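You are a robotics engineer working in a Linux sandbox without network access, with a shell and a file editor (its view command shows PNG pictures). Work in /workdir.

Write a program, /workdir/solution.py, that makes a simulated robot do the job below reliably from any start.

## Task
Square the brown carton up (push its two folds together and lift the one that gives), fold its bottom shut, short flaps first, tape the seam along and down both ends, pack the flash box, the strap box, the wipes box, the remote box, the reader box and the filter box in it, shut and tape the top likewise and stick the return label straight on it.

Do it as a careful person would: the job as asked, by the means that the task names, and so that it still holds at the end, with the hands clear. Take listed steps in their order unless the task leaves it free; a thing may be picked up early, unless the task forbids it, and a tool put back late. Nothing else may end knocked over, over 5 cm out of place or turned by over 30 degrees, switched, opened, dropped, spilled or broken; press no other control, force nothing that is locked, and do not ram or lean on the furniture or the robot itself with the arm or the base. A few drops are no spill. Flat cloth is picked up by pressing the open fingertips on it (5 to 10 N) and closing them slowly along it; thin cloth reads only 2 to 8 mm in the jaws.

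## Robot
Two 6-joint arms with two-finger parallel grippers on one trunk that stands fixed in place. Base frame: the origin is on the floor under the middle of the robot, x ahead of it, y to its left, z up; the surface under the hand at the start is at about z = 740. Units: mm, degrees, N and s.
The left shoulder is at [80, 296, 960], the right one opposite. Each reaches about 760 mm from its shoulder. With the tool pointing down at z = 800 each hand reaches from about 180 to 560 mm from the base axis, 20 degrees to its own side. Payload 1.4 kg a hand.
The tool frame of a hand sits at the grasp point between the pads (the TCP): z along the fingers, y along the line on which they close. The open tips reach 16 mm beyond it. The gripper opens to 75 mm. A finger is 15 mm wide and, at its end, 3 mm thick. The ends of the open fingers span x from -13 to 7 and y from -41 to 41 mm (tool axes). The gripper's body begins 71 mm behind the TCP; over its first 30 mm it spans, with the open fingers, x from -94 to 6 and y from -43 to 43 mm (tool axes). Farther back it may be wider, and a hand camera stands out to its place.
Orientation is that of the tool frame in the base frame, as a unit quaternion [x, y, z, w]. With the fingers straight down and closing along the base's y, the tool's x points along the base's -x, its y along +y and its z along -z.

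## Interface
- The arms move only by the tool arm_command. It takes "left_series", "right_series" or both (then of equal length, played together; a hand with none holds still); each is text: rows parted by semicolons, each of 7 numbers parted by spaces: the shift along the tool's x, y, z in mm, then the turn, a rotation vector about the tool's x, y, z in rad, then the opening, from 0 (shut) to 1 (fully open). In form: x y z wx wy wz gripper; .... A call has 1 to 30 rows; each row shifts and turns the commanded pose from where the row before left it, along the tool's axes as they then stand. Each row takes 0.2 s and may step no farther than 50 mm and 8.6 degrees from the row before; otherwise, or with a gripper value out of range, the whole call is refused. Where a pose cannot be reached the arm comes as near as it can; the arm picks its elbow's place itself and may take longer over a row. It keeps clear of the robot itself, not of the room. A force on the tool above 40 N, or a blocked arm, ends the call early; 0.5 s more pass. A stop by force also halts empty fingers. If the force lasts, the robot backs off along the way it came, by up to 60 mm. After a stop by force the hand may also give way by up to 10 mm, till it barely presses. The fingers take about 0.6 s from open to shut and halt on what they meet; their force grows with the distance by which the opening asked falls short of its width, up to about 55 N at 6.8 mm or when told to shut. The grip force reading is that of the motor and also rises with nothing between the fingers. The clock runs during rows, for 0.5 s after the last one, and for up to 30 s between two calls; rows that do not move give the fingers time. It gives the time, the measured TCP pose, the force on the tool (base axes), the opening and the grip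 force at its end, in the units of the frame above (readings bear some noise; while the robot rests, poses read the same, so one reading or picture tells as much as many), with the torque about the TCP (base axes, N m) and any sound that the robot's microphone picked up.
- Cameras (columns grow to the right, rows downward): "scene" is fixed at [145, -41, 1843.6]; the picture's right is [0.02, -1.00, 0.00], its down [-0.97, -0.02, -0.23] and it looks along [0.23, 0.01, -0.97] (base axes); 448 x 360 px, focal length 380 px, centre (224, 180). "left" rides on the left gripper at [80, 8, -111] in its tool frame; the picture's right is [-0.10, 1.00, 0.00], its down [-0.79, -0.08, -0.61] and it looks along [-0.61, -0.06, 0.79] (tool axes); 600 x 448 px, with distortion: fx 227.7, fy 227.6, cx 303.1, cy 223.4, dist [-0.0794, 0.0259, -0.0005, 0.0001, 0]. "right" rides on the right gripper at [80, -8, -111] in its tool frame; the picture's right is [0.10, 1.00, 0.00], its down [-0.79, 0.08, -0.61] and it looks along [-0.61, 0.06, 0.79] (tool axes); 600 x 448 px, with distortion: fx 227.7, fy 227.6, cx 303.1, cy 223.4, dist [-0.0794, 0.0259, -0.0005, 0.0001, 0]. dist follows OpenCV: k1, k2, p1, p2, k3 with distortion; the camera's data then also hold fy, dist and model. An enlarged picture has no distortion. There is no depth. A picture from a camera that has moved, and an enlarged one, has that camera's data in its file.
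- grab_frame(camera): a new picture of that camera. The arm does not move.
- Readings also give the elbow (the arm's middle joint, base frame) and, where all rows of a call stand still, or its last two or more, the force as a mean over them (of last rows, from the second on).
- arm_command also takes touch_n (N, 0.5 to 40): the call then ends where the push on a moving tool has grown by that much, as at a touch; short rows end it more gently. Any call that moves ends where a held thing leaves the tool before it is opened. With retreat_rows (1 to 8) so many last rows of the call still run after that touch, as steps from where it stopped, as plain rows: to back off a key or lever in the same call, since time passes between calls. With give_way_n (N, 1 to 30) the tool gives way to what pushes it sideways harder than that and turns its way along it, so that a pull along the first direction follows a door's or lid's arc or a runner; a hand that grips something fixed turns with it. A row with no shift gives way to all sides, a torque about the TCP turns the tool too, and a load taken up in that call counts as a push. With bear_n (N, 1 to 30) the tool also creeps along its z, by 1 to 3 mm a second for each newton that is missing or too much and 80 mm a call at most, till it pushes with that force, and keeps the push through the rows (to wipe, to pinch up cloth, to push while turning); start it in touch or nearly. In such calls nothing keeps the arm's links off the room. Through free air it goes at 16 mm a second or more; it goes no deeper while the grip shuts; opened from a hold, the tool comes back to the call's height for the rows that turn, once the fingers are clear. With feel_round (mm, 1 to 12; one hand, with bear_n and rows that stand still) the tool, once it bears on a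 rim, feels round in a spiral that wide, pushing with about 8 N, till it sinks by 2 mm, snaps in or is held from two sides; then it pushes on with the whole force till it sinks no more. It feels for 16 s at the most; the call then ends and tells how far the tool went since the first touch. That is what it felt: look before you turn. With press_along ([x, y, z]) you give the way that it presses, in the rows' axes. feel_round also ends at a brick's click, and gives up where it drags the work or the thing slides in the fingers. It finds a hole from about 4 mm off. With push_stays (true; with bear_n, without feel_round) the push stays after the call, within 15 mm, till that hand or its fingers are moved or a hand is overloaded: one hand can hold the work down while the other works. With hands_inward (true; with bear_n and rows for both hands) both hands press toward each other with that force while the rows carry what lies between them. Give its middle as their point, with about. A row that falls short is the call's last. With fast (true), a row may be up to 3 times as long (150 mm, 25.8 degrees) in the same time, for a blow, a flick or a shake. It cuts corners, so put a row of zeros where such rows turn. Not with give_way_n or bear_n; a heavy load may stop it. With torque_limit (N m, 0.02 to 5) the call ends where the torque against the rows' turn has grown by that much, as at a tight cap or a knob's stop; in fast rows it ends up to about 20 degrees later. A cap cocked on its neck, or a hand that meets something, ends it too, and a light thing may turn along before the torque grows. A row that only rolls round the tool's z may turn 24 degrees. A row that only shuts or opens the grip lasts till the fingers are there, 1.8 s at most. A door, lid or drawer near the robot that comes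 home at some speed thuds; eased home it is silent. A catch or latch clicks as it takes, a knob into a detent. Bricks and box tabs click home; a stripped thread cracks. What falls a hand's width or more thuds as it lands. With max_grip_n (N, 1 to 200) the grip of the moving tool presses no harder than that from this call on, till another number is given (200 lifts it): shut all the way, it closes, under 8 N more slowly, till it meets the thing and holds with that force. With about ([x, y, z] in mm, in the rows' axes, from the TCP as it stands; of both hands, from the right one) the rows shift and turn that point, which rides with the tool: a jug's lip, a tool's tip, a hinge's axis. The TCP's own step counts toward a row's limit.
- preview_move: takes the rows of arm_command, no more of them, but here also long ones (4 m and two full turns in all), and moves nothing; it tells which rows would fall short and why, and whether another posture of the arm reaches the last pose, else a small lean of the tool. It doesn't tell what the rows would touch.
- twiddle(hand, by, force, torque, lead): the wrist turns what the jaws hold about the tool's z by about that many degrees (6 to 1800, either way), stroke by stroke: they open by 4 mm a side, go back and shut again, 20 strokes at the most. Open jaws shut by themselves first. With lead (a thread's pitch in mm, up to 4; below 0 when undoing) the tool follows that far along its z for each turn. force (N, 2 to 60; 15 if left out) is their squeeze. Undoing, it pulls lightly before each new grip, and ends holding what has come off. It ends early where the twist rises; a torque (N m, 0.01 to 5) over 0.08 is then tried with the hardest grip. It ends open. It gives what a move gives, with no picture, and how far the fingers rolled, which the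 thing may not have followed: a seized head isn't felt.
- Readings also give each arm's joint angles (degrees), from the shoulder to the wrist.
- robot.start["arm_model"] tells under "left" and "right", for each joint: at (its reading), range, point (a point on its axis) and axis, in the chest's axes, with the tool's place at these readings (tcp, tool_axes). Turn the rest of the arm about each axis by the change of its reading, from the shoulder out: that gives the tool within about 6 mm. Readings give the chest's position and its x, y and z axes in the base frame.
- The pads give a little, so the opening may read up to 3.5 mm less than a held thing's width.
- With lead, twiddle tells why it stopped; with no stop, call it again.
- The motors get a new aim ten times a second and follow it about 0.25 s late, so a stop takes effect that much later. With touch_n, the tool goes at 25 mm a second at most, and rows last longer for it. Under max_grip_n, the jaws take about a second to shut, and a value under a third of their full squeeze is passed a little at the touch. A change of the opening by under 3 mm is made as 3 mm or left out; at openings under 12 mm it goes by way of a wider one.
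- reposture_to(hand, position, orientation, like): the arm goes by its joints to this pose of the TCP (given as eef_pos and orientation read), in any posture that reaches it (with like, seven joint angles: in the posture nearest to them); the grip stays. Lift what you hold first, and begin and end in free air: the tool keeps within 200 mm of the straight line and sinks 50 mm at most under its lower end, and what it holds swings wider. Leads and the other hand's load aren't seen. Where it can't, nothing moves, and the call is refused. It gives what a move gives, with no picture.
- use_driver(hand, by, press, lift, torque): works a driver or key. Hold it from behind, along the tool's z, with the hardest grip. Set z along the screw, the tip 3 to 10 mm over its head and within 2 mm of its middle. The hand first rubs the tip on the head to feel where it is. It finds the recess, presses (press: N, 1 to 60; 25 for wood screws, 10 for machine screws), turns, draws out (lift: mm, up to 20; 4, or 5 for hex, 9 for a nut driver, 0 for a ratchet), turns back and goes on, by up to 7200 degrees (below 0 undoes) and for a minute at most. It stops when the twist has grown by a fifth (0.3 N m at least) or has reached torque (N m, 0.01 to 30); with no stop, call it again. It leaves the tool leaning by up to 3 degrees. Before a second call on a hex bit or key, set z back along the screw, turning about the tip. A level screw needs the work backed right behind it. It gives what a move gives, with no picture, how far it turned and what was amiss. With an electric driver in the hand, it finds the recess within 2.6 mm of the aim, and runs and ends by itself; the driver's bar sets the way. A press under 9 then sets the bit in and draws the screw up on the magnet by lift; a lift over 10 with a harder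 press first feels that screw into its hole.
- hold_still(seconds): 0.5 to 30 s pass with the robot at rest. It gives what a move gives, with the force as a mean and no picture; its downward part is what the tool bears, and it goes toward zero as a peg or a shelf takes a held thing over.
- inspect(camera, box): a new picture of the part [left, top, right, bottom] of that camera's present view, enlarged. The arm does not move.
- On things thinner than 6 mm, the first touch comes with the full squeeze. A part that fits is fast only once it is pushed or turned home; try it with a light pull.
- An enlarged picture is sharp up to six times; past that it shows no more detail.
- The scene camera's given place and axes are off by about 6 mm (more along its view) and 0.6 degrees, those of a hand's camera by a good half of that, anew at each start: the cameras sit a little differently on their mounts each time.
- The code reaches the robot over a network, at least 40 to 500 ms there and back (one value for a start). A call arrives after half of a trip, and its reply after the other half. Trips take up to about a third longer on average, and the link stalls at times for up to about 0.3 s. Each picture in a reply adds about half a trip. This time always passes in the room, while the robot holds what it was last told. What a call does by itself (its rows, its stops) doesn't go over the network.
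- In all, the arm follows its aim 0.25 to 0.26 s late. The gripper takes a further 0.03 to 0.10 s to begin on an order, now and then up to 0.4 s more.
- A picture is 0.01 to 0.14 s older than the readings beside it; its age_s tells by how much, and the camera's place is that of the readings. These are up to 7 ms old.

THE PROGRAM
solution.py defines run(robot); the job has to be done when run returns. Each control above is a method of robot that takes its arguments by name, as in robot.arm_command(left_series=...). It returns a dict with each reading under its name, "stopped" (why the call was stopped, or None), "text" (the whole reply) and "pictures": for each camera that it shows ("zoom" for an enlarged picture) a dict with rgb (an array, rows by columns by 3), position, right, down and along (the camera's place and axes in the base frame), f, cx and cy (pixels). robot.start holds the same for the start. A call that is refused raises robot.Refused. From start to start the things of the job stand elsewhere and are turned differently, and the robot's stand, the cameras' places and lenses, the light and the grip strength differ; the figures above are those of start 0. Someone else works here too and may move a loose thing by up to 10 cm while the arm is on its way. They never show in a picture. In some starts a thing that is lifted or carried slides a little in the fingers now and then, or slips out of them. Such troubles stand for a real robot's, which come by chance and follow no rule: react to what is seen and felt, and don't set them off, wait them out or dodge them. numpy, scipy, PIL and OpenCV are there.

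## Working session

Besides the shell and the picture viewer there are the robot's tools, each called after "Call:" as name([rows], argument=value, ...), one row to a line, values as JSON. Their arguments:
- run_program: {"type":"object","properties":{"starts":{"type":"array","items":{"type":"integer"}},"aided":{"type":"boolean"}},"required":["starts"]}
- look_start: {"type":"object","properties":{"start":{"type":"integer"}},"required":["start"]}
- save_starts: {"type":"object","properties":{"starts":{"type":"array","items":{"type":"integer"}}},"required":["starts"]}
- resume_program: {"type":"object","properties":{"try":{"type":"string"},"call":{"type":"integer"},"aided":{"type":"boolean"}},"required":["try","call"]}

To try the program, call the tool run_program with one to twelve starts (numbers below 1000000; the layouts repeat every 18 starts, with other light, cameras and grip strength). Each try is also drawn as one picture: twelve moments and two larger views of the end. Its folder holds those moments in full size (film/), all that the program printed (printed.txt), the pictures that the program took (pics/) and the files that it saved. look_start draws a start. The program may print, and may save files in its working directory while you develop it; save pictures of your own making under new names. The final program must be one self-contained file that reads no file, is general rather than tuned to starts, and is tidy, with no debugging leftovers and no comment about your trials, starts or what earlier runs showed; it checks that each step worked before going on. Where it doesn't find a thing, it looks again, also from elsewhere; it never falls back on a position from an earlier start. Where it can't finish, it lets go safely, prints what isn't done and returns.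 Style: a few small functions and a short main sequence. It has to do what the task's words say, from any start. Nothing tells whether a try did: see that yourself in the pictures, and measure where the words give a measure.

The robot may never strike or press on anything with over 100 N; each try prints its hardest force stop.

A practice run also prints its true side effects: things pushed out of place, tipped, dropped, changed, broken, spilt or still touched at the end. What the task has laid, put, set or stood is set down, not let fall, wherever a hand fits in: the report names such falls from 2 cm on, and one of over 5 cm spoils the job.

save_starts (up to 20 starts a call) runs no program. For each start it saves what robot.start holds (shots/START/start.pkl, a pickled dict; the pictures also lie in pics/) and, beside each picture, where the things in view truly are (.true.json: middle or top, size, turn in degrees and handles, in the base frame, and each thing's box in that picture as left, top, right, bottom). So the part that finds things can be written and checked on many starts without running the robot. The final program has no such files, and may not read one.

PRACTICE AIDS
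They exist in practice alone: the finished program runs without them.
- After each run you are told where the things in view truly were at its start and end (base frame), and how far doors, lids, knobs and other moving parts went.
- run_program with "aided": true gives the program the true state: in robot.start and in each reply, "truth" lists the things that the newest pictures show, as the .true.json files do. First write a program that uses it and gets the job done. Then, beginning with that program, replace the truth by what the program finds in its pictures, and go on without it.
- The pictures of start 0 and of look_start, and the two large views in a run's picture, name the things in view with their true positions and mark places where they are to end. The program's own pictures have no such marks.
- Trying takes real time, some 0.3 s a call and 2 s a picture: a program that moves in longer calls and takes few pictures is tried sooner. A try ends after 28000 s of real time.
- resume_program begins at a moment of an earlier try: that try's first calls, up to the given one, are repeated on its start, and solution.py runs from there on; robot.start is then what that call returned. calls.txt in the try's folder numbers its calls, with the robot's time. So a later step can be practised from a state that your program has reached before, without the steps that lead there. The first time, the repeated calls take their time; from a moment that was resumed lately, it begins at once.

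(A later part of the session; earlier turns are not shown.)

Call:
run_program(starts=[400,401,402,403,404,405,406,407,408,409,410,411])

```text
start 400: the program ran to its end; ended at 1405 s after 768 calls; force stops 0; side effects: none; picture: runs/143_start400/film.png
truly, at the start (base frame, mm): brown carton middle [455.0, 44.0, 742.0], turned -73.0 degrees; flash box middle [601.0, 347.0, 764.0], turned -86.0 degrees; brown carton inside top [413.0, 31.0, 818.0], turned -73.0 degrees; strap box middle [607.0, 257.0, 760.0], turned -86.0 degrees; wipes box middle [396.0, 333.0, 758.0], turned -86.0 degrees; remote box middle [394.0, 243.0, 757.0], turned -86.0 degrees; reader box middle [497.0, 250.0, 755.0], turned -86.0 degrees; filter box middle [496.0, 340.0, 754.0], turned -86.0 degrees; return label middle [566.0, -476.0, 815.0], turned -99.0 degrees; brown carton front bottom flap middle [370.0, 18.0, 742.0], turned to 0.0 degrees (shut 90.0, open 0.0); brown carton left bottom flap middle [364.0, 52.0, 748.0], turned to 0.0 degrees (shut 90.0, open 0.0); brown carton back bottom flap middle [415.0, -125.0, 751.0], turned to 0.0 degrees (shut 90.0, open 0.0); brown carton left wall middle [445.0, 78.0, 748.0], turned to 2.0 degrees (shut 90.0, open 0.0); loan tray middle [499.0, 296.0, 746.0], turned -86.0 degrees; brown carton back wall middle [500.0, -99.0, 751.0], turned to 178.0 degrees (shut 90.0, open 0.0); brown carton left top flap middle [526.0, 103.0, 748.0], turned to 0.0 degrees (shut 90.0, open 0.0)
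truly, at the end (base frame, mm): brown carton middle [424.0, 83.0, 792.0], turned 18.0 degrees; flash box middle [412.0, -43.0, 767.0], turned 108.0 degrees; brown carton inside top [447.0, 10.0, 748.0], turned 18.0 degrees; strap box middle [387.0, 31.0, 763.0], turned 109.0 degrees; wipes box middle [395.0, 30.0, 793.0], turned 110.0 degrees; remote box middle [408.0, -26.0, 800.0], turned 108.0 degrees; reader box middle [489.0, 66.0, 758.0], turned -75.0 degrees; filter box middle [511.0, -8.0, 757.0], turned -72.0 degrees; return label middle [444.0, -16.0, 845.0], turned -72.0 degrees; loan tray middle [499.0, 296.0, 746.0], turned -86.0 degrees
truly, parts that move: brown carton front bottom flap turns from 90 (shut) to 0 (open) degrees: 0 at the start, 0 to 90.4 on the way, 90 at the end; brown carton left bottom flap turns from 90 (shut) to 0 (open) degrees: 0 at the start, 0 to 143.8 on the way, 89.7 at the end; brown carton back bottom flap turns from 90 (shut) to 0 (open) degrees: 0 at the start, 0 to 90.4 on the way, 90 at the end; brown carton left wall turns from 90 (shut) to 0 (open) degrees: 2 at the start, 2 to 112.8 on the way, 88.2 at the end; brown carton back wall turns from 90 (shut) to 0 (open) degrees: 178 at the start, 45 to 178 on the way, 91.8 at the end; brown carton left top flap turns from 90 (shut) to 0 (open) degrees: 0 at the start, 0 to 109.1 on the way, 89.9 at the end; brown carton front top flap turns from 90 (shut) to 0 (open) degrees: 0 at the start, -1.1 to 90.4 on the way, 90.2 at the end; brown carton back top flap turns from 90 (shut) to 0 (open) degrees: 0 at the start, -0.3 to 90.5 on the way, 90.2 at the end

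start 401: the program ran to its end; ended at 1866 s after 942 calls; force stops 0; side effects: none; picture: runs/143_start401/film.png
truly, at the start (base frame, mm): brown carton middle [319.0, 81.0, 742.0], turned -70.0 degrees; flash box middle [498.0, 368.0, 764.0], turned -90.0 degrees; brown carton inside top [277.0, 66.0, 818.0], turned -70.0 degrees; strap box middle [498.0, 278.0, 760.0], turned -90.0 degrees; wipes box middle [293.0, 369.0, 758.0], turned -90.0 degrees; remote box middle [285.0, 279.0, 757.0], turned -90.0 degrees; reader box middle [388.0, 279.0, 755.0], turned -90.0 degrees; filter box middle [393.0, 369.0, 754.0], turned -90.0 degrees; return label middle [446.0, -467.0, 815.0], turned -104.0 degrees; brown carton back bottom flap middle [285.0, -90.0, 751.0], turned to 0.0 degrees (shut 90.0, open 0.0); brown carton back wall middle [369.0, -60.0, 751.0], turned to 178.0 degrees (shut 90.0, open 0.0); brown carton front bottom flap middle [235.0, 51.0, 742.0], turned to 0.0 degrees (shut 90.0, open 0.0); brown carton left bottom flap middle [227.0, 85.0, 748.0], turned to 0.0 degrees (shut 90.0, open 0.0); brown carton left wall middle [307.0, 114.0, 748.0], turned to 2.0 degrees (shut 90.0, open 0.0); brown carton back top flap middle [453.0, -30.0, 751.0], turned to 0.0 degrees (shut 90.0, open 0.0); loan tray middle [393.0, 325.0, 746.0], turned -90.0 degrees
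truly, at the end (base frame, mm): brown carton middle [392.0, 92.0, 792.0], turned 19.0 degrees; flash box middle [386.0, -32.0, 767.0], turned 107.0 degrees; brown carton inside top [418.0, 19.0, 748.0], turned 19.0 degrees; strap box middle [364.0, 40.0, 763.0], turned 112.0 degrees; wipes box middle [361.0, 39.0, 793.0], turned 113.0 degrees; remote box middle [385.0, -34.0, 800.0], turned 106.0 degrees; reader box middle [450.0, 77.0, 758.0], turned -73.0 degrees; filter box middle [480.0, 2.0, 757.0], turned -70.0 degrees; return label middle [413.0, -11.0, 845.0], turned -70.0 degrees; loan tray middle [393.0, 325.0, 746.0], turned -90.0 degrees; label feeder middle [471.0, -473.0, 777.0], turned -104.0 degrees; red tape gun middle [398.0, -293.0, 769.0], turned 16.0 degrees
truly, parts that move: brown carton back bottom flap turns from 90 (shut) to 0 (open) degrees: 0 at the start, 0 to 90.5 on the way, 90 at the end; brown carton back wall turns from 90 (shut) to 0 (open) degrees: 178 at the start, 45 to 178 on the way, 90.6 at the end; brown carton front bottom flap turns from 90 (shut) to 0 (open) degrees: 0 at the start, 0 to 90.6 on the way, 90 at the end; brown carton left bottom flap turns from 90 (shut) to 0 (open) degrees: 0 at the start, 0 to 143.6 on the way, 89.7 at the end; brown carton left wall turns from 90 (shut) to 0 (open) degrees: 2 at the start, 2 to 109.1 on the way, 89.4 at the end; brown carton back top flap turns from 90 (shut) to 0 (open) degrees: 0 at the start, -1.3 to 90.8 on the way, 90.2 at the end; brown carton front top flap turns from 90 (shut) to 0 (open) degrees: 0 at the start, -1.1 to 90.3 on the way, 90.2 at the end; brown carton left top flap turns from 90 (shut) to 0 (open) degrees: 0 at the start, 0 to 109.1 on the way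, 89.9 at the end

start 402: the program ran to its end; ended at 1600 s after 764 calls; force stops 0; side effects: none; picture: runs/143_start402/film.png
truly, at the start (base frame, mm): brown carton middle [424.0, -20.0, 742.0], turned -99.0 degrees; flash box middle [603.0, 273.0, 764.0], turned -94.0 degrees; brown carton inside top [380.0, -13.0, 818.0], turned -99.0 degrees; strap box middle [597.0, 183.0, 760.0], turned -94.0 degrees; wipes box middle [398.0, 287.0, 758.0], turned -94.0 degrees; remote box middle [384.0, 197.0, 757.0], turned -94.0 degrees; reader box middle [487.0, 190.0, 755.0], turned -94.0 degrees; filter box middle [498.0, 280.0, 754.0], turned -94.0 degrees; return label middle [549.0, -546.0, 815.0], turned -94.0 degrees; brown carton back bottom flap middle [312.0, -154.0, 751.0], turned to 0.0 degrees (shut 90.0, open 0.0); brown carton back wall middle [400.0, -168.0, 751.0], turned to 178.0 degrees (shut 90.0, open 0.0); brown carton front bottom flap middle [337.0, -6.0, 742.0], turned to 0.0 degrees (shut 90.0, open 0.0); brown carton left bottom flap middle [346.0, 28.0, 748.0], turned to 0.0 degrees (shut 90.0, open 0.0); brown carton left wall middle [430.0, 14.0, 748.0], turned to 2.0 degrees (shut 90.0, open 0.0); loan tray middle [495.0, 236.0, 746.0], turned -94.0 degrees; brown carton back top flap middle [488.0, -183.0, 751.0], turned to 0.0 degrees (shut 90.0, open 0.0)
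truly, at the end (base frame, mm): brown carton middle [405.0, 76.0, 792.0], turned 20.0 degrees; flash box middle [396.0, -46.0, 767.0], turned 110.0 degrees; brown carton inside top [431.0, 4.0, 748.0], turned 20.0 degrees; strap box middle [374.0, 29.0, 763.0], turned 110.0 degrees; wipes box middle [374.0, 26.0, 793.0], turned 112.0 degrees; remote box middle [403.0, -50.0, 800.0], turned 105.0 degrees; reader box middle [473.0, 62.0, 758.0], turned -72.0 degrees; filter box middle [502.0, -11.0, 757.0], turned -69.0 degrees; return label middle [431.0, -25.0, 845.0], turned -71.0 degrees; red tape gun middle [485.0, -352.0, 769.0], turned 1.0 degrees
truly, parts that move: brown carton back bottom flap turns from 90 (shut) to 0 (open) degrees: 0 at the start, 0 to 90.4 on the way, 90 at the end; brown carton back wall turns from 90 (shut) to 0 (open) degrees: 178 at the start, 45 to 178 on the way, 91.9 at the end; brown carton front bottom flap turns from 90 (shut) to 0 (open) degrees: 0 at the start, 0 to 90.4 on the way, 90 at the end; brown carton left bottom flap turns from 90 (shut) to 0 (open) degrees: 0 at the start, 0 to 143.8 on the way, 89.7 at the end; brown carton left wall turns from 90 (shut) to 0 (open) degrees: 2 at the start, 2 to 108.4 on the way, 88.1 at the end; brown carton back top flap turns from 90 (shut) to 0 (open) degrees: 0 at the start, -0.9 to 90.4 on the way, 90.2 at the end; brown carton front top flap turns from 90 (shut) to 0 (open) degrees: 0 at the start, -1.9 to 90.3 on the way, 90.2 at the end; brown carton left top flap turns from 90 (shut) to 0 (open) degrees: 0 at the start, 0 to 109.1 on the way, 89.9 at the end

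start 403: the program ran to its end; ended at 1409 s after 749 calls; force stops 0; side effects: none; picture: runs/143_start403/film.png
truly, at the start (base frame, mm): brown carton middle [409.0, 137.0, 742.0], turned -89.0 degrees; flash box middle [541.0, 483.0, 764.0], turned -76.0 degrees; brown carton inside top [365.0, 136.0, 818.0], turned -89.0 degrees; strap box middle [563.0, 396.0, 760.0], turned -76.0 degrees; wipes box middle [342.0, 433.0, 758.0], turned -76.0 degrees; remote box middle [356.0, 344.0, 757.0], turned -76.0 degrees; reader box middle [456.0, 369.0, 755.0], turned -76.0 degrees; filter box middle [439.0, 458.0, 754.0], turned -76.0 degrees; return label middle [541.0, -407.0, 815.0], turned -89.0 degrees; brown carton back bottom flap middle [324.0, -15.0, 751.0], turned to 0.0 degrees (shut 90.0, open 0.0); brown carton front bottom flap middle [321.0, 135.0, 742.0], turned to 0.0 degrees (shut 90.0, open 0.0); brown carton left bottom flap middle [324.0, 170.0, 748.0], turned to 0.0 degrees (shut 90.0, open 0.0); brown carton back wall middle [413.0, -13.0, 751.0], turned to 178.0 degrees (shut 90.0, open 0.0); brown carton left wall middle [409.0, 172.0, 748.0], turned to 2.0 degrees (shut 90.0, open 0.0); loan tray middle [450.0, 415.0, 746.0], turned -76.0 degrees; brown carton back top flap middle [502.0, -11.0, 751.0], turned to 0.0 degrees (shut 90.0, open 0.0)
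truly, at the end (base frame, mm): brown carton middle [368.0, 111.0, 792.0], turned 24.0 degrees; brown carton inside top [400.0, 41.0, 748.0], turned 24.0 degrees; strap box middle [342.0, 57.0, 763.0], turned 114.0 degrees; wipes box middle [338.0, 56.0, 793.0], turned 118.0 degrees; remote box middle [374.0, -18.0, 800.0], turned 110.0 degrees; reader box middle [434.0, 101.0, 758.0], turned -67.0 degrees; filter box middle [470.0, 29.0, 757.0], turned -64.0 degrees; return label middle [405.0, 12.0, 845.0], turned -67.0 degrees; loan tray middle [450.0, 415.0, 746.0], turned -76.0 degrees
truly, parts that move: brown carton back bottom flap turns from 90 (shut) to 0 (open) degrees: 0 at the start, -0.3 to 90.4 on the way, 90 at the end; brown carton front bottom flap turns from 90 (shut) to 0 (open) degrees: 0 at the start, 0 to 90.4 on the way, 90 at the end; brown carton left bottom flap turns from 90 (shut) to 0 (open) degrees: 0 at the start, 0 to 142.6 on the way, 89.7 at the end; brown carton back wall turns from 90 (shut) to 0 (open) degrees: 178 at the start, 45 to 178 on the way, 91.2 at the end; brown carton left wall turns from 90 (shut) to 0 (open) degrees: 2 at the start, 2 to 111.3 on the way, 88.8 at the end; brown carton back top flap turns from 90 (shut) to 0 (open) degrees: 0 at the start, -1 to 90.5 on the way, 90.2 at the end; brown carton front top flap turns from 90 (shut) to 0 (open) degrees: 0 at the start, -1.4 to 90.3 on the way, 90.2 at the end; brown carton left top flap turns from 90 (shut) to 0 (open) degrees: 0 at the start, 0 to 109.1 on the way, 89.9 at the end

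start 404: the program ran to its end; ended at 1169 s after 583 calls; force stops 0; side effects: rt tray was pushed out of place; rt carton left is still touched; rt carton left top is still touched; rt reader is still touched; rt carton front top is still touched; picture: runs/143_start404/film.png
truly, at the start (base frame, mm): brown carton middle [405.0, 108.0, 742.0], turned -97.0 degrees; flash box middle [597.0, 406.0, 764.0], turned -93.0 degrees; brown carton inside top [361.0, 113.0, 818.0], turned -97.0 degrees; strap box middle [592.0, 316.0, 760.0], turned -93.0 degrees; wipes box middle [392.0, 417.0, 758.0], turned -93.0 degrees; remote box middle [380.0, 327.0, 757.0], turned -93.0 degrees; reader box middle [482.0, 322.0, 755.0], turned -93.0 degrees; filter box middle [492.0, 411.0, 754.0], turned -93.0 degrees; return label middle [484.0, -455.0, 815.0], turned -90.0 degrees; brown carton back bottom flap middle [300.0, -31.0, 751.0], turned to 0.0 degrees (shut 90.0, open 0.0); brown carton back wall middle [388.0, -41.0, 751.0], turned to 178.0 degrees (shut 90.0, open 0.0); brown carton front bottom flap middle [317.0, 118.0, 742.0], turned to 0.0 degrees (shut 90.0, open 0.0); loan tray middle [490.0, 368.0, 746.0], turned -93.0 degrees; brown carton left bottom flap middle [325.0, 152.0, 748.0], turned to 0.0 degrees (shut 90.0, open 0.0); brown carton left wall middle [409.0, 142.0, 748.0], turned to 2.0 degrees (shut 90.0, open 0.0); brown carton back top flap middle [476.0, -52.0, 751.0], turned to 0.0 degrees (shut 90.0, open 0.0)
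truly, at the end (base frame, mm): brown carton middle [477.0, 362.0, 792.0], turned -8.0 degrees; flash box middle [427.0, 288.0, 768.0], turned 86.0 degrees; brown carton inside top [466.0, 286.0, 748.0], turned -8.0 degrees; strap box middle [430.0, 338.0, 763.0], turned 84.0 degrees; wipes box middle [411.0, 340.0, 793.0], turned 86.0 degrees; remote box middle [450.0, 274.0, 799.0], turned 86.0 degrees; reader box middle [493.0, 316.0, 814.0], turned -93.0 degrees; filter box middle [495.0, 507.0, 754.0], turned -99.0 degrees; return label middle [484.0, -455.0, 815.0], turned -90.0 degrees; brown carton front top flap middle [477.0, 364.0, 881.0], turned to -3.3 degrees (shut 90.0, open 0.0); brown carton front bottom flap middle [472.0, 324.0, 742.0], turned to 89.9 degrees (shut 90.0, open 0.0); brown carton right bottom flap middle [541.0, 274.0, 746.0], turned to 89.7 degrees (shut 90.0, open 0.0); brown carton right wall middle [579.0, 270.0, 793.0], turned to 88.5 degrees (shut 90.0, open 0.0); brown carton back bottom flap middle [465.0, 247.0, 742.0], turned to 89.8 degrees (shut 90.0, open 0.0); brown carton right top flap middle [580.0, 270.0, 878.0], turned to -1.3 degrees (shut 90.0, open 0.0); brown carton back wall middle [460.0, 209.0, 793.0], turned to 91.5 degrees (shut 90.0, open 0.0)
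truly, parts that move: brown carton back bottom flap turns from 90 (shut) to 0 (open) degrees: 0 at the start, 0 to 90.3 on the way, 89.8 at the end; brown carton back wall turns from 90 (shut) to 0 (open) degrees: 178 at the start, 45 to 178 on the way, 91.5 at the end; brown carton front bottom flap turns from 90 (shut) to 0 (open) degrees: 0 at the start, 0 to 90.4 on the way, 89.9 at the end; brown carton left bottom flap turns from 90 (shut) to 0 (open) degrees: 0 at the start, 0 to 142.9 on the way, 89.7 at the end; brown carton left wall turns from 90 (shut) to 0 (open) degrees: 2 at the start, 2 to 107.9 on the way, 88.5 at the end; brown carton back top flap turns from 90 (shut) to 0 (open) degrees: 0 at the start, -0.2 to 2.9 on the way, -0.1 at the end; brown carton front top flap turns from 90 (shut) to 0 (open) degrees: 0 at the start, -10.8 to 1.9 on the way, -3.3 at the end; brown carton left top flap turns from 90 (shut) to 0 (open) degrees: 0 at the start, -2.8 to 36 on the way, 36 at the end
Stopped, as a hand was stopped. Not done: pack the reader box, pack the filter box, fold the short top flaps, shut and tape the top, set the carton ready for the label, put the tape gun back, stick the label on

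start 405: the program ran to its end; ended at 1608 s after 786 calls; force stops 0; side effects: none; picture: runs/143_start405/film.png
truly, at the start (base frame, mm): flash box middle [675.0, 360.0, 764.0], turned -88.0 degrees; brown carton inside top [499.0, 81.0, 818.0], turned -105.0 degrees; strap box middle [678.0, 270.0, 760.0], turned -88.0 degrees; wipes box middle [470.0, 352.0, 758.0], turned -88.0 degrees; remote box middle [465.0, 262.0, 757.0], turned -88.0 degrees; reader box middle [568.0, 266.0, 755.0], turned -88.0 degrees; filter box middle [570.0, 356.0, 754.0], turned -88.0 degrees; return label middle [607.0, -470.0, 815.0], turned -84.0 degrees; brown carton back bottom flap middle [418.0, -53.0, 751.0], turned to 0.0 degrees (shut 90.0, open 0.0); brown carton front bottom flap middle [457.0, 92.0, 742.0], turned to 0.0 degrees (shut 90.0, open 0.0); brown carton back wall middle [503.0, -76.0, 751.0], turned to 178.0 degrees (shut 90.0, open 0.0); brown carton left bottom flap middle [469.0, 125.0, 748.0], turned to 0.0 degrees (shut 90.0, open 0.0); brown carton left wall middle [551.0, 103.0, 748.0], turned to 2.0 degrees (shut 90.0, open 0.0); brown carton back top flap middle [589.0, -99.0, 751.0], turned to 0.0 degrees (shut 90.0, open 0.0); loan tray middle [572.0, 312.0, 746.0], turned -88.0 degrees; brown carton front top flap middle [628.0, 46.0, 742.0], turned to 0.0 degrees (shut 90.0, open 0.0)
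truly, at the end (base frame, mm): brown carton middle [475.0, 71.0, 792.0], turned 10.0 degrees; flash box middle [452.0, -53.0, 767.0], turned 100.0 degrees; brown carton inside top [488.0, -5.0, 748.0], turned 10.0 degrees; strap box middle [434.0, 20.0, 763.0], turned 101.0 degrees; wipes box middle [436.0, 19.0, 793.0], turned 100.0 degrees; remote box middle [443.0, -34.0, 800.0], turned 103.0 degrees; reader box middle [531.0, 46.0, 758.0], turned -81.0 degrees; filter box middle [547.0, -30.0, 757.0], turned -77.0 degrees; return label middle [486.0, -40.0, 845.0], turned -80.0 degrees
truly, parts that move: brown carton back bottom flap turns from 90 (shut) to 0 (open) degrees: 0 at the start, 0 to 90.4 on the way, 90 at the end; brown carton front bottom flap turns from 90 (shut) to 0 (open) degrees: 0 at the start, 0 to 90.4 on the way, 90 at the end; brown carton back wall turns from 90 (shut) to 0 (open) degrees: 178 at the start, 45 to 178 on the way, 91.5 at the end; brown carton left bottom flap turns from 90 (shut) to 0 (open) degrees: 0 at the start, 0 to 142.7 on the way, 89.7 at the end; brown carton left wall turns from 90 (shut) to 0 (open) degrees: 2 at the start, 2 to 111.6 on the way, 88.5 at the end; brown carton back top flap turns from 90 (shut) to 0 (open) degrees: 0 at the start, -2.3 to 90.4 on the way, 90 at the end; brown carton front top flap turns from 90 (shut) to 0 (open) degrees: 0 at the start, -0.7 to 90.3 on the way, 89.9 at the end; brown carton left top flap turns from 90 (shut) to 0 (open) degrees: 0 at the start, -1.5 to 109.1 on the way, 89.7 at the end

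start 406: the program ran to its end; ended at 1725 s after 760 calls; force stops 0; side effects: none; picture: runs/143_start406/film.png
truly, at the start (base frame, mm): brown carton middle [409.0, 175.0, 742.0], turned -71.0 degrees; flash box middle [580.0, 514.0, 764.0], turned -90.0 degrees; brown carton inside top [367.0, 160.0, 818.0], turned -71.0 degrees; strap box middle [580.0, 424.0, 760.0], turned -90.0 degrees; wipes box middle [375.0, 514.0, 758.0], turned -90.0 degrees; remote box middle [367.0, 424.0, 757.0], turned -90.0 degrees; reader box middle [470.0, 424.0, 755.0], turned -90.0 degrees; filter box middle [475.0, 514.0, 754.0], turned -90.0 degrees; return label middle [575.0, -346.0, 815.0], turned -118.0 degrees; brown carton back bottom flap middle [375.0, 4.0, 751.0], turned to 0.0 degrees (shut 90.0, open 0.0); brown carton front bottom flap middle [325.0, 146.0, 742.0], turned to 0.0 degrees (shut 90.0, open 0.0); brown carton left bottom flap middle [317.0, 180.0, 748.0], turned to 0.0 degrees (shut 90.0, open 0.0); brown carton back wall middle [459.0, 34.0, 751.0], turned to 178.0 degrees (shut 90.0, open 0.0); loan tray middle [475.0, 470.0, 746.0], turned -90.0 degrees; brown carton left wall middle [397.0, 208.0, 748.0], turned to 2.0 degrees (shut 90.0, open 0.0); brown carton left top flap middle [478.0, 236.0, 748.0], turned to 0.0 degrees (shut 90.0, open 0.0)
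truly, at the end (base frame, mm): brown carton middle [374.0, 132.0, 792.0], turned 23.0 degrees; brown carton inside top [405.0, 61.0, 748.0], turned 23.0 degrees; strap box middle [347.0, 77.0, 763.0], turned 114.0 degrees; wipes box middle [347.0, 76.0, 793.0], turned 113.0 degrees; remote box middle [366.0, 25.0, 800.0], turned 109.0 degrees; reader box middle [436.0, 126.0, 758.0], turned -70.0 degrees; filter box middle [465.0, 53.0, 757.0], turned -64.0 degrees; return label middle [407.0, 33.0, 845.0], turned -67.0 degrees; loan tray middle [475.0, 470.0, 746.0], turned -90.0 degrees
truly, parts that move: brown carton back bottom flap turns from 90 (shut) to 0 (open) degrees: 0 at the start, -0.2 to 90.3 on the way, 90 at the end; brown carton front bottom flap turns from 90 (shut) to 0 (open) degrees: 0 at the start, 0 to 90.4 on the way, 90 at the end; brown carton left bottom flap turns from 90 (shut) to 0 (open) degrees: 0 at the start, 0 to 144.1 on the way, 89.7 at the end; brown carton back wall turns from 90 (shut) to 0 (open) degrees: 178 at the start, 45 to 178 on the way, 91.5 at the end; brown carton left wall turns from 90 (shut) to 0 (open) degrees: 2 at the start, 2 to 111.5 on the way, 88.5 at the end; brown carton left top flap turns from 90 (shut) to 0 (open) degrees: 0 at the start, -1.5 to 109.1 on the way, 89.8 at the end; brown carton back top flap turns from 90 (shut) to 0 (open) degrees: 0 at the start, -1.4 to 90.4 on the way, 90.2 at the end; brown carton front top flap turns from 90 (shut) to 0 (open) degrees: 0 at the start, -0.9 to 90.3 on the way, 90.2 at the end

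start 407: the program ran to its end; ended at 1546 s after 812 calls; force stops 0; side effects: none; picture: runs/143_start407/film.png
truly, at the start (base frame, mm): brown carton middle [514.0, 215.0, 742.0], turned -68.0 degrees; flash box middle [635.0, 508.0, 764.0], turned -91.0 degrees; brown carton inside top [473.0, 198.0, 818.0], turned -68.0 degrees; strap box middle [634.0, 418.0, 760.0], turned -91.0 degrees; wipes box middle [430.0, 511.0, 758.0], turned -91.0 degrees; remote box middle [421.0, 422.0, 757.0], turned -91.0 degrees; reader box middle [524.0, 420.0, 755.0], turned -91.0 degrees; filter box middle [530.0, 510.0, 754.0], turned -91.0 degrees; return label middle [624.0, -329.0, 815.0], turned -89.0 degrees; brown carton left bottom flap middle [422.0, 215.0, 748.0], turned to 0.0 degrees (shut 90.0, open 0.0); brown carton back bottom flap middle [489.0, 42.0, 751.0], turned to 0.0 degrees (shut 90.0, open 0.0); brown carton front bottom flap middle [432.0, 181.0, 742.0], turned to 0.0 degrees (shut 90.0, open 0.0); brown carton left wall middle [501.0, 247.0, 748.0], turned to 2.0 degrees (shut 90.0, open 0.0); brown carton right bottom flap middle [506.0, 11.0, 744.0], turned to -0.0 degrees (shut 90.0, open 0.0); loan tray middle [529.0, 466.0, 746.0], turned -91.0 degrees; brown carton left top flap middle [580.0, 279.0, 748.0], turned to 0.0 degrees (shut 90.0, open 0.0)
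truly, at the end (base frame, mm): brown carton middle [420.0, 126.0, 792.0], turned 17.0 degrees; flash box middle [414.0, 1.0, 767.0], turned 109.0 degrees; brown carton inside top [443.0, 53.0, 748.0], turned 17.0 degrees; strap box middle [382.0, 71.0, 763.0], turned 107.0 degrees; wipes box middle [383.0, 74.0, 793.0], turned 110.0 degrees; remote box middle [399.0, 17.0, 800.0], turned 113.0 degrees; reader box middle [482.0, 106.0, 758.0], turned -74.0 degrees; filter box middle [506.0, 31.0, 757.0], turned -73.0 degrees; return label middle [443.0, 28.0, 845.0], turned -73.0 degrees
truly, parts that move: brown carton left bottom flap turns from 90 (shut) to 0 (open) degrees: 0 at the start, 0 to 143.7 on the way, 89.7 at the end; brown carton back bottom flap turns from 90 (shut) to 0 (open) degrees: 0 at the start, -1.5 to 90.3 on the way, 90 at the end; brown carton front bottom flap turns from 90 (shut) to 0 (open) degrees: 0 at the start, -1.5 to 90.4 on the way, 90 at the end; brown carton left wall turns from 90 (shut) to 0 (open) degrees: 2 at the start, 2 to 109.6 on the way, 88.4 at the end; brown carton right bottom flap turns from 90 (shut) to 0 (open) degrees: -0 at the start, -0.1 to 142.1 on the way, 89.7 at the end; brown carton left top flap turns from 90 (shut) to 0 (open) degrees: 0 at the start, 0 to 109.1 on the way, 89.9 at the end; brown carton back wall turns from 90 (shut) to 0 (open) degrees: 178 at the start, 45 to 178 on the way, 91.6 at the end; brown carton front top flap turns from 90 (shut) to 0 (open) degrees: 0 at the start, -1.1 to 90.3 on the way, 90.2 at the end

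start 408: the program ran to its end; ended at 1592 s after 764 calls; force stops 0; side effects: none; picture: runs/143_start408/film.png
truly, at the start (base frame, mm): brown carton middle [397.0, 62.0, 742.0], turned -71.0 degrees; flash box middle [584.0, 364.0, 764.0], turned -90.0 degrees; brown carton inside top [355.0, 47.0, 818.0], turned -71.0 degrees; strap box middle [584.0, 274.0, 760.0], turned -90.0 degrees; wipes box middle [379.0, 365.0, 758.0], turned -90.0 degrees; remote box middle [371.0, 275.0, 757.0], turned -90.0 degrees; reader box middle [474.0, 274.0, 755.0], turned -90.0 degrees; filter box middle [479.0, 364.0, 754.0], turned -90.0 degrees; return label middle [549.0, -477.0, 815.0], turned -111.0 degrees; brown carton back bottom flap middle [362.0, -109.0, 751.0], turned to 0.0 degrees (shut 90.0, open 0.0); brown carton front bottom flap middle [313.0, 33.0, 742.0], turned to 0.0 degrees (shut 90.0, open 0.0); brown carton left bottom flap middle [305.0, 67.0, 748.0], turned to 0.0 degrees (shut 90.0, open 0.0); brown carton back wall middle [446.0, -80.0, 751.0], turned to 178.0 degrees (shut 90.0, open 0.0); brown carton left wall middle [385.0, 95.0, 748.0], turned to 2.0 degrees (shut 90.0, open 0.0); brown carton back top flap middle [530.0, -51.0, 751.0], turned to 0.0 degrees (shut 90.0, open 0.0); brown carton front top flap middle [481.0, 91.0, 742.0], turned to 0.0 degrees (shut 90.0, open 0.0)
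truly, at the end (base frame, mm): brown carton middle [383.0, 92.0, 792.0], turned 21.0 degrees; flash box middle [378.0, -32.0, 767.0], turned 110.0 degrees; brown carton inside top [411.0, 20.0, 748.0], turned 21.0 degrees; wipes box middle [357.0, 32.0, 793.0], turned 112.0 degrees; remote box middle [375.0, -25.0, 800.0], turned 108.0 degrees; reader box middle [445.0, 78.0, 758.0], turned -71.0 degrees; filter box middle [474.0, 5.0, 757.0], turned -68.0 degrees; return label middle [411.0, -12.0, 845.0], turned -68.0 degrees; loan tray middle [479.0, 320.0, 746.0], turned -90.0 degrees
truly, parts that move: brown carton back bottom flap turns from 90 (shut) to 0 (open) degrees: 0 at the start, 0 to 90.4 on the way, 90 at the end; brown carton front bottom flap turns from 90 (shut) to 0 (open) degrees: 0 at the start, 0 to 90.4 on the way, 90 at the end; brown carton left bottom flap turns from 90 (shut) to 0 (open) degrees: 0 at the start, 0 to 143.5 on the way, 89.7 at the end; brown carton back wall turns from 90 (shut) to 0 (open) degrees: 178 at the start, 45 to 178 on the way, 91.8 at the end; brown carton left wall turns from 90 (shut) to 0 (open) degrees: 2 at the start, 2 to 109.7 on the way, 88.2 at the end; brown carton back top flap turns from 90 (shut) to 0 (open) degrees: 0 at the start, -1.1 to 90.6 on the way, 90.2 at the end; brown carton front top flap turns from 90 (shut) to 0 (open) degrees: 0 at the start, -1.5 to 90.4 on the way, 90.2 at the end; brown carton left top flap turns from 90 (shut) to 0 (open) degrees: 0 at the start, -1.5 to 109.1 on the way, 89.9 at the end

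start 409: the program ran to its end; ended at 1515 s after 785 calls; force stops 0; side effects: none; picture: runs/143_start409/film.png
truly, at the start (base frame, mm): brown carton middle [394.0, 127.0, 742.0], turned -93.0 degrees; flash box middle [515.0, 416.0, 764.0], turned -91.0 degrees; brown carton inside top [350.0, 129.0, 818.0], turned -93.0 degrees; strap box middle [514.0, 326.0, 760.0], turned -91.0 degrees; wipes box middle [310.0, 419.0, 758.0], turned -91.0 degrees; remote box middle [301.0, 329.0, 757.0], turned -91.0 degrees; reader box middle [404.0, 328.0, 755.0], turned -91.0 degrees; filter box middle [410.0, 418.0, 754.0], turned -91.0 degrees; return label middle [513.0, -462.0, 815.0], turned -56.0 degrees; brown carton back bottom flap middle [297.0, -18.0, 751.0], turned to 0.0 degrees (shut 90.0, open 0.0); brown carton back wall middle [386.0, -23.0, 751.0], turned to 178.0 degrees (shut 90.0, open 0.0); brown carton front bottom flap middle [305.0, 132.0, 742.0], turned to 0.0 degrees (shut 90.0, open 0.0); brown carton left bottom flap middle [311.0, 167.0, 748.0], turned to 0.0 degrees (shut 90.0, open 0.0); brown carton left wall middle [396.0, 162.0, 748.0], turned to 2.0 degrees (shut 90.0, open 0.0); brown carton back top flap middle [474.0, -28.0, 751.0], turned to 0.0 degrees (shut 90.0, open 0.0); brown carton front top flap middle [483.0, 122.0, 742.0], turned to 0.0 degrees (shut 90.0, open 0.0)
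truly, at the end (base frame, mm): brown carton middle [390.0, 106.0, 792.0], turned 22.0 degrees; flash box middle [390.0, -17.0, 767.0], turned 111.0 degrees; brown carton inside top [418.0, 34.0, 748.0], turned 22.0 degrees; strap box middle [366.0, 52.0, 763.0], turned 111.0 degrees; wipes box middle [369.0, 51.0, 793.0], turned 106.0 degrees; remote box middle [381.0, -4.0, 800.0], turned 115.0 degrees; reader box middle [446.0, 89.0, 758.0], turned -68.0 degrees; filter box middle [474.0, 23.0, 757.0], turned -67.0 degrees; return label middle [420.0, 7.0, 845.0], turned -63.0 degrees
truly, parts that move: brown carton back bottom flap turns from 90 (shut) to 0 (open) degrees: 0 at the start, -1.5 to 90.4 on the way, 90 at the end; brown carton back wall turns from 90 (shut) to 0 (open) degrees: 178 at the start, 45 to 178 on the way, 92.4 at the end; brown carton front bottom flap turns from 90 (shut) to 0 (open) degrees: 0 at the start, -1.5 to 90.4 on the way, 90 at the end; brown carton left bottom flap turns from 90 (shut) to 0 (open) degrees: 0 at the start, 0 to 145.8 on the way, 89.7 at the end; brown carton left wall turns from 90 (shut) to 0 (open) degrees: 2 at the start, 2 to 108.1 on the way, 87.6 at the end; brown carton back top flap turns from 90 (shut) to 0 (open) degrees: 0 at the start, -1.2 to 90.4 on the way, 90.1 at the end; brown carton front top flap turns from 90 (shut) to 0 (open) degrees: 0 at the start, -1.2 to 90.3 on the way, 90.1 at the end; brown carton left top flap turns from 90 (shut) to 0 (open) degrees: 0 at the start, -1.5 to 109.1 on the way, 89.8 at the end

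start 410: the program ran to its end; ended at 1724 s after 853 calls; force stops 0; side effects: none; picture: runs/143_start410/film.png
truly, at the start (base frame, mm): brown carton middle [529.0, 63.0, 742.0], turned -93.0 degrees; flash box middle [630.0, 364.0, 764.0], turned -90.0 degrees; brown carton inside top [485.0, 65.0, 818.0], turned -93.0 degrees; strap box middle [630.0, 274.0, 760.0], turned -90.0 degrees; wipes box middle [425.0, 364.0, 758.0], turned -90.0 degrees; remote box middle [417.0, 274.0, 757.0], turned -90.0 degrees; reader box middle [520.0, 274.0, 755.0], turned -90.0 degrees; filter box middle [525.0, 364.0, 754.0], turned -90.0 degrees; return label middle [617.0, -485.0, 815.0], turned -82.0 degrees; brown carton back bottom flap middle [433.0, -83.0, 751.0], turned to 0.0 degrees (shut 90.0, open 0.0); brown carton front bottom flap middle [441.0, 67.0, 742.0], turned to 0.0 degrees (shut 90.0, open 0.0); brown carton back wall middle [522.0, -87.0, 751.0], turned to 178.0 degrees (shut 90.0, open 0.0); brown carton left bottom flap middle [446.0, 102.0, 748.0], turned to 0.0 degrees (shut 90.0, open 0.0); red tape gun middle [497.0, -290.0, 769.0], turned 10.0 degrees; brown carton left wall middle [531.0, 98.0, 748.0], turned to 2.0 degrees (shut 90.0, open 0.0); brown carton back top flap middle [610.0, -91.0, 751.0], turned to 0.0 degrees (shut 90.0, open 0.0)
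truly, at the end (base frame, mm): brown carton middle [428.0, 74.0, 792.0], turned 14.0 degrees; brown carton inside top [447.0, -1.0, 748.0], turned 14.0 degrees; wipes box middle [389.0, 24.0, 793.0], turned 105.0 degrees; remote box middle [402.0, -32.0, 800.0], turned 103.0 degrees; reader box middle [481.0, 45.0, 758.0], turned -77.0 degrees; return label middle [448.0, -27.0, 845.0], turned -76.0 degrees
truly, parts that move: brown carton back bottom flap turns from 90 (shut) to 0 (open) degrees: 0 at the start, 0 to 90.5 on the way, 90 at the end; brown carton front bottom flap turns from 90 (shut) to 0 (open) degrees: 0 at the start, 0 to 90.5 on the way, 90 at the end; brown carton back wall turns from 90 (shut) to 0 (open) degrees: 178 at the start, 45 to 178 on the way, 89.6 at the end; brown carton left bottom flap turns from 90 (shut) to 0 (open) degrees: 0 at the start, 0 to 146 on the way, 89.7 at the end; brown carton left wall turns from 90 (shut) to 0 (open) degrees: 2 at the start, 2 to 106.5 on the way, 90.4 at the end; brown carton back top flap turns from 90 (shut) to 0 (open) degrees: 0 at the start, -1.9 to 90.5 on the way, 90 at the end; brown carton left top flap turns from 90 (shut) to 0 (open) degrees: 0 at the start, -0.1 to 109.1 on the way, 89.7 at the end; brown carton front top flap turns from 90 (shut) to 0 (open) degrees: 0 at the start, -0.3 to 90.3 on the way, 89.8 at the end

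start 411: the program ran to its end; ended at 1643 s after 828 calls; force stops 0; side effects: none; picture: runs/143_start411/film.png
truly, at the start (base frame, mm): brown carton middle [391.0, 107.0, 742.0], turned -99.0 degrees; flash box middle [488.0, 411.0, 764.0], turned -93.0 degrees; brown carton inside top [347.0, 114.0, 818.0], turned -99.0 degrees; strap box middle [484.0, 321.0, 760.0], turned -93.0 degrees; wipes box middle [283.0, 421.0, 758.0], turned -93.0 degrees; remote box middle [271.0, 331.0, 757.0], turned -93.0 degrees; reader box middle [374.0, 326.0, 755.0], turned -93.0 degrees; filter box middle [383.0, 416.0, 754.0], turned -93.0 degrees; return label middle [363.0, -450.0, 815.0], turned -80.0 degrees; brown carton back bottom flap middle [281.0, -28.0, 751.0], turned to 0.0 degrees (shut 90.0, open 0.0); brown carton back wall middle [368.0, -41.0, 751.0], turned to 178.0 degrees (shut 90.0, open 0.0); brown carton front bottom flap middle [303.0, 121.0, 742.0], turned to 0.0 degrees (shut 90.0, open 0.0); brown carton left bottom flap middle [312.0, 155.0, 748.0], turned to 0.0 degrees (shut 90.0, open 0.0); loan tray middle [381.0, 372.0, 746.0], turned -93.0 degrees; brown carton left wall middle [396.0, 142.0, 748.0], turned to 2.0 degrees (shut 90.0, open 0.0); brown carton back top flap middle [456.0, -54.0, 751.0], turned to 0.0 degrees (shut 90.0, open 0.0)
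truly, at the end (base frame, mm): brown carton middle [384.0, 101.0, 792.0], turned 21.0 degrees; flash box middle [382.0, -28.0, 767.0], turned 113.0 degrees; brown carton inside top [412.0, 29.0, 748.0], turned 21.0 degrees; strap box middle [354.0, 48.0, 763.0], turned 113.0 degrees; wipes box middle [349.0, 49.0, 793.0], turned 114.0 degrees; remote box middle [378.0, -6.0, 800.0], turned 108.0 degrees; reader box middle [447.0, 86.0, 758.0], turned -70.0 degrees; filter box middle [476.0, 17.0, 757.0], turned -66.0 degrees; return label middle [413.0, 0.0, 845.0], turned -69.0 degrees; label feeder middle [389.0, -446.0, 777.0], turned -80.0 degrees; loan tray middle [381.0, 372.0, 746.0], turned -93.0 degrees; red tape gun middle [386.0, -235.0, 769.0], turned 12.0 degrees
truly, parts that move: brown carton back bottom flap turns from 90 (shut) to 0 (open) degrees: 0 at the start, 0 to 90.3 on the way, 90 at the end; brown carton back wall turns from 90 (shut) to 0 (open) degrees: 178 at the start, 45 to 178 on the way, 91.6 at the end; brown carton front bottom flap turns from 90 (shut) to 0 (open) degrees: 0 at the start, 0 to 90.4 on the way, 90 at the end; brown carton left bottom flap turns from 90 (shut) to 0 (open) degrees: 0 at the start, 0 to 146.6 on the way, 89.7 at the end; brown carton left wall turns from 90 (shut) to 0 (open) degrees: 2 at the start, 2 to 109.1 on the way, 88.4 at the end; brown carton back top flap turns from 90 (shut) to 0 (open) degrees: 0 at the start, -0.6 to 90.5 on the way, 90.2 at the end; brown carton front top flap turns from 90 (shut) to 0 (open) degrees: 0 at the start, -1.4 to 90.3 on the way, 90.2 at the end; brown carton left top flap turns from 90 (shut) to 0 (open) degrees: 0 at the start, 0 to 109.1 on the way,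 89.9 at the end
```

```bash
cd /workdir && cmp solution.py dev/sol.py; for d in runs/143_start*; do echo $d $(wc -c < $d/printed.txt); done; tail -60 runs/143_start404/calls.txt | cut -c1-220; ls runs/143_start404 runs/143_start404/pics | tail -40
```

```text
runs/143_start400 0
runs/143_start401 0
runs/143_start402 0
runs/143_start403 0
runs/143_start404 211
runs/143_start405 0
runs/143_start406 0
runs/143_start407 0
runs/143_start408 0
runs/143_start409 0
runs/143_start410 0
runs/143_start411 0
524 1064.8 s inspect
525 1065.5 s inspect
526 1068.2 s arm_command
527 1070.9 s arm_command
528 1076.9 s arm_command
529 1078.2 s hold_still
530 1078.6 s inspect
531 1079.3 s inspect
532 1080.2 s inspect
533 1080.8 s inspect
534 1081.5 s inspect
535 1082.2 s inspect
536 1085.6 s arm_command
537 1086.9 s hold_still
538 1087.3 s inspect
539 1095.5 s arm_command
540 1100.4 s arm_command
541 1101.8 s hold_still
542 1102.2 s inspect
543 1104.0 s arm_command
544 1109.2 s arm_command
545 1110.3 s arm_command
546 1112.4 s arm_command
547 1115.3 s arm_command
548 1119.8 s arm_command
549 1120.9 s reposture_to
550 1122.2 s hold_still
551 1122.6 s inspect
552 1123.2 s inspect
553 1126.2 s arm_command
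554 1127.8 s arm_command
555 1129.2 s hold_still
556 1129.5 s inspect
557 1130.2 s inspect
558 1133.2 s arm_command
559 1134.6 s arm_command
560 1136.0 s hold_still
561 1136.4 s inspect
562 1137.0 s inspect
563 1140.1 s arm_command
564 1141.7 s arm_command
565 1143.0 s hold_still
566 1143.4 s inspect
567 1144.1 s inspect
568 1147.2 s arm_command
569 1148.7 s arm_command
570 1150.1 s hold_still
571 1150.7 s inspect
572 1151.3 s inspect
573 1154.5 s arm_command
574 1156.0 s arm_command
575 1157.4 s hold_still
576 1157.8 s inspect
577 1158.4 s inspect
578 1161.6 s arm_command
579 1163.7 s arm_command
580 1165.1 s hold_still
581 1165.5 s inspect
582 1166.1 s inspect
583 1169.3 s arm_command
588_zoom.json
588_zoom.png
589_zoom.json
589_zoom.png
590_zoom.json
590_zoom.png
591_zoom.json
591_zoom.png
594_zoom.json
594_zoom.png
598_zoom.json
598_zoom.png
608_zoom.json
608_zoom.png
609_zoom.json
609_zoom.png
613_zoom.json
613_zoom.png
614_zoom.json
614_zoom.png
618_zoom.json
618_zoom.png
619_zoom.json
619_zoom.png
623_zoom.json
623_zoom.png
624_zoom.json
624_zoom.png
628_zoom.json
628_zoom.png
629_zoom.json
629_zoom.png
633_zoom.json
633_zoom.png
634_zoom.json
634_zoom.png
638_zoom.json
638_zoom.png
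639_zoom.json
639_zoom.png
```

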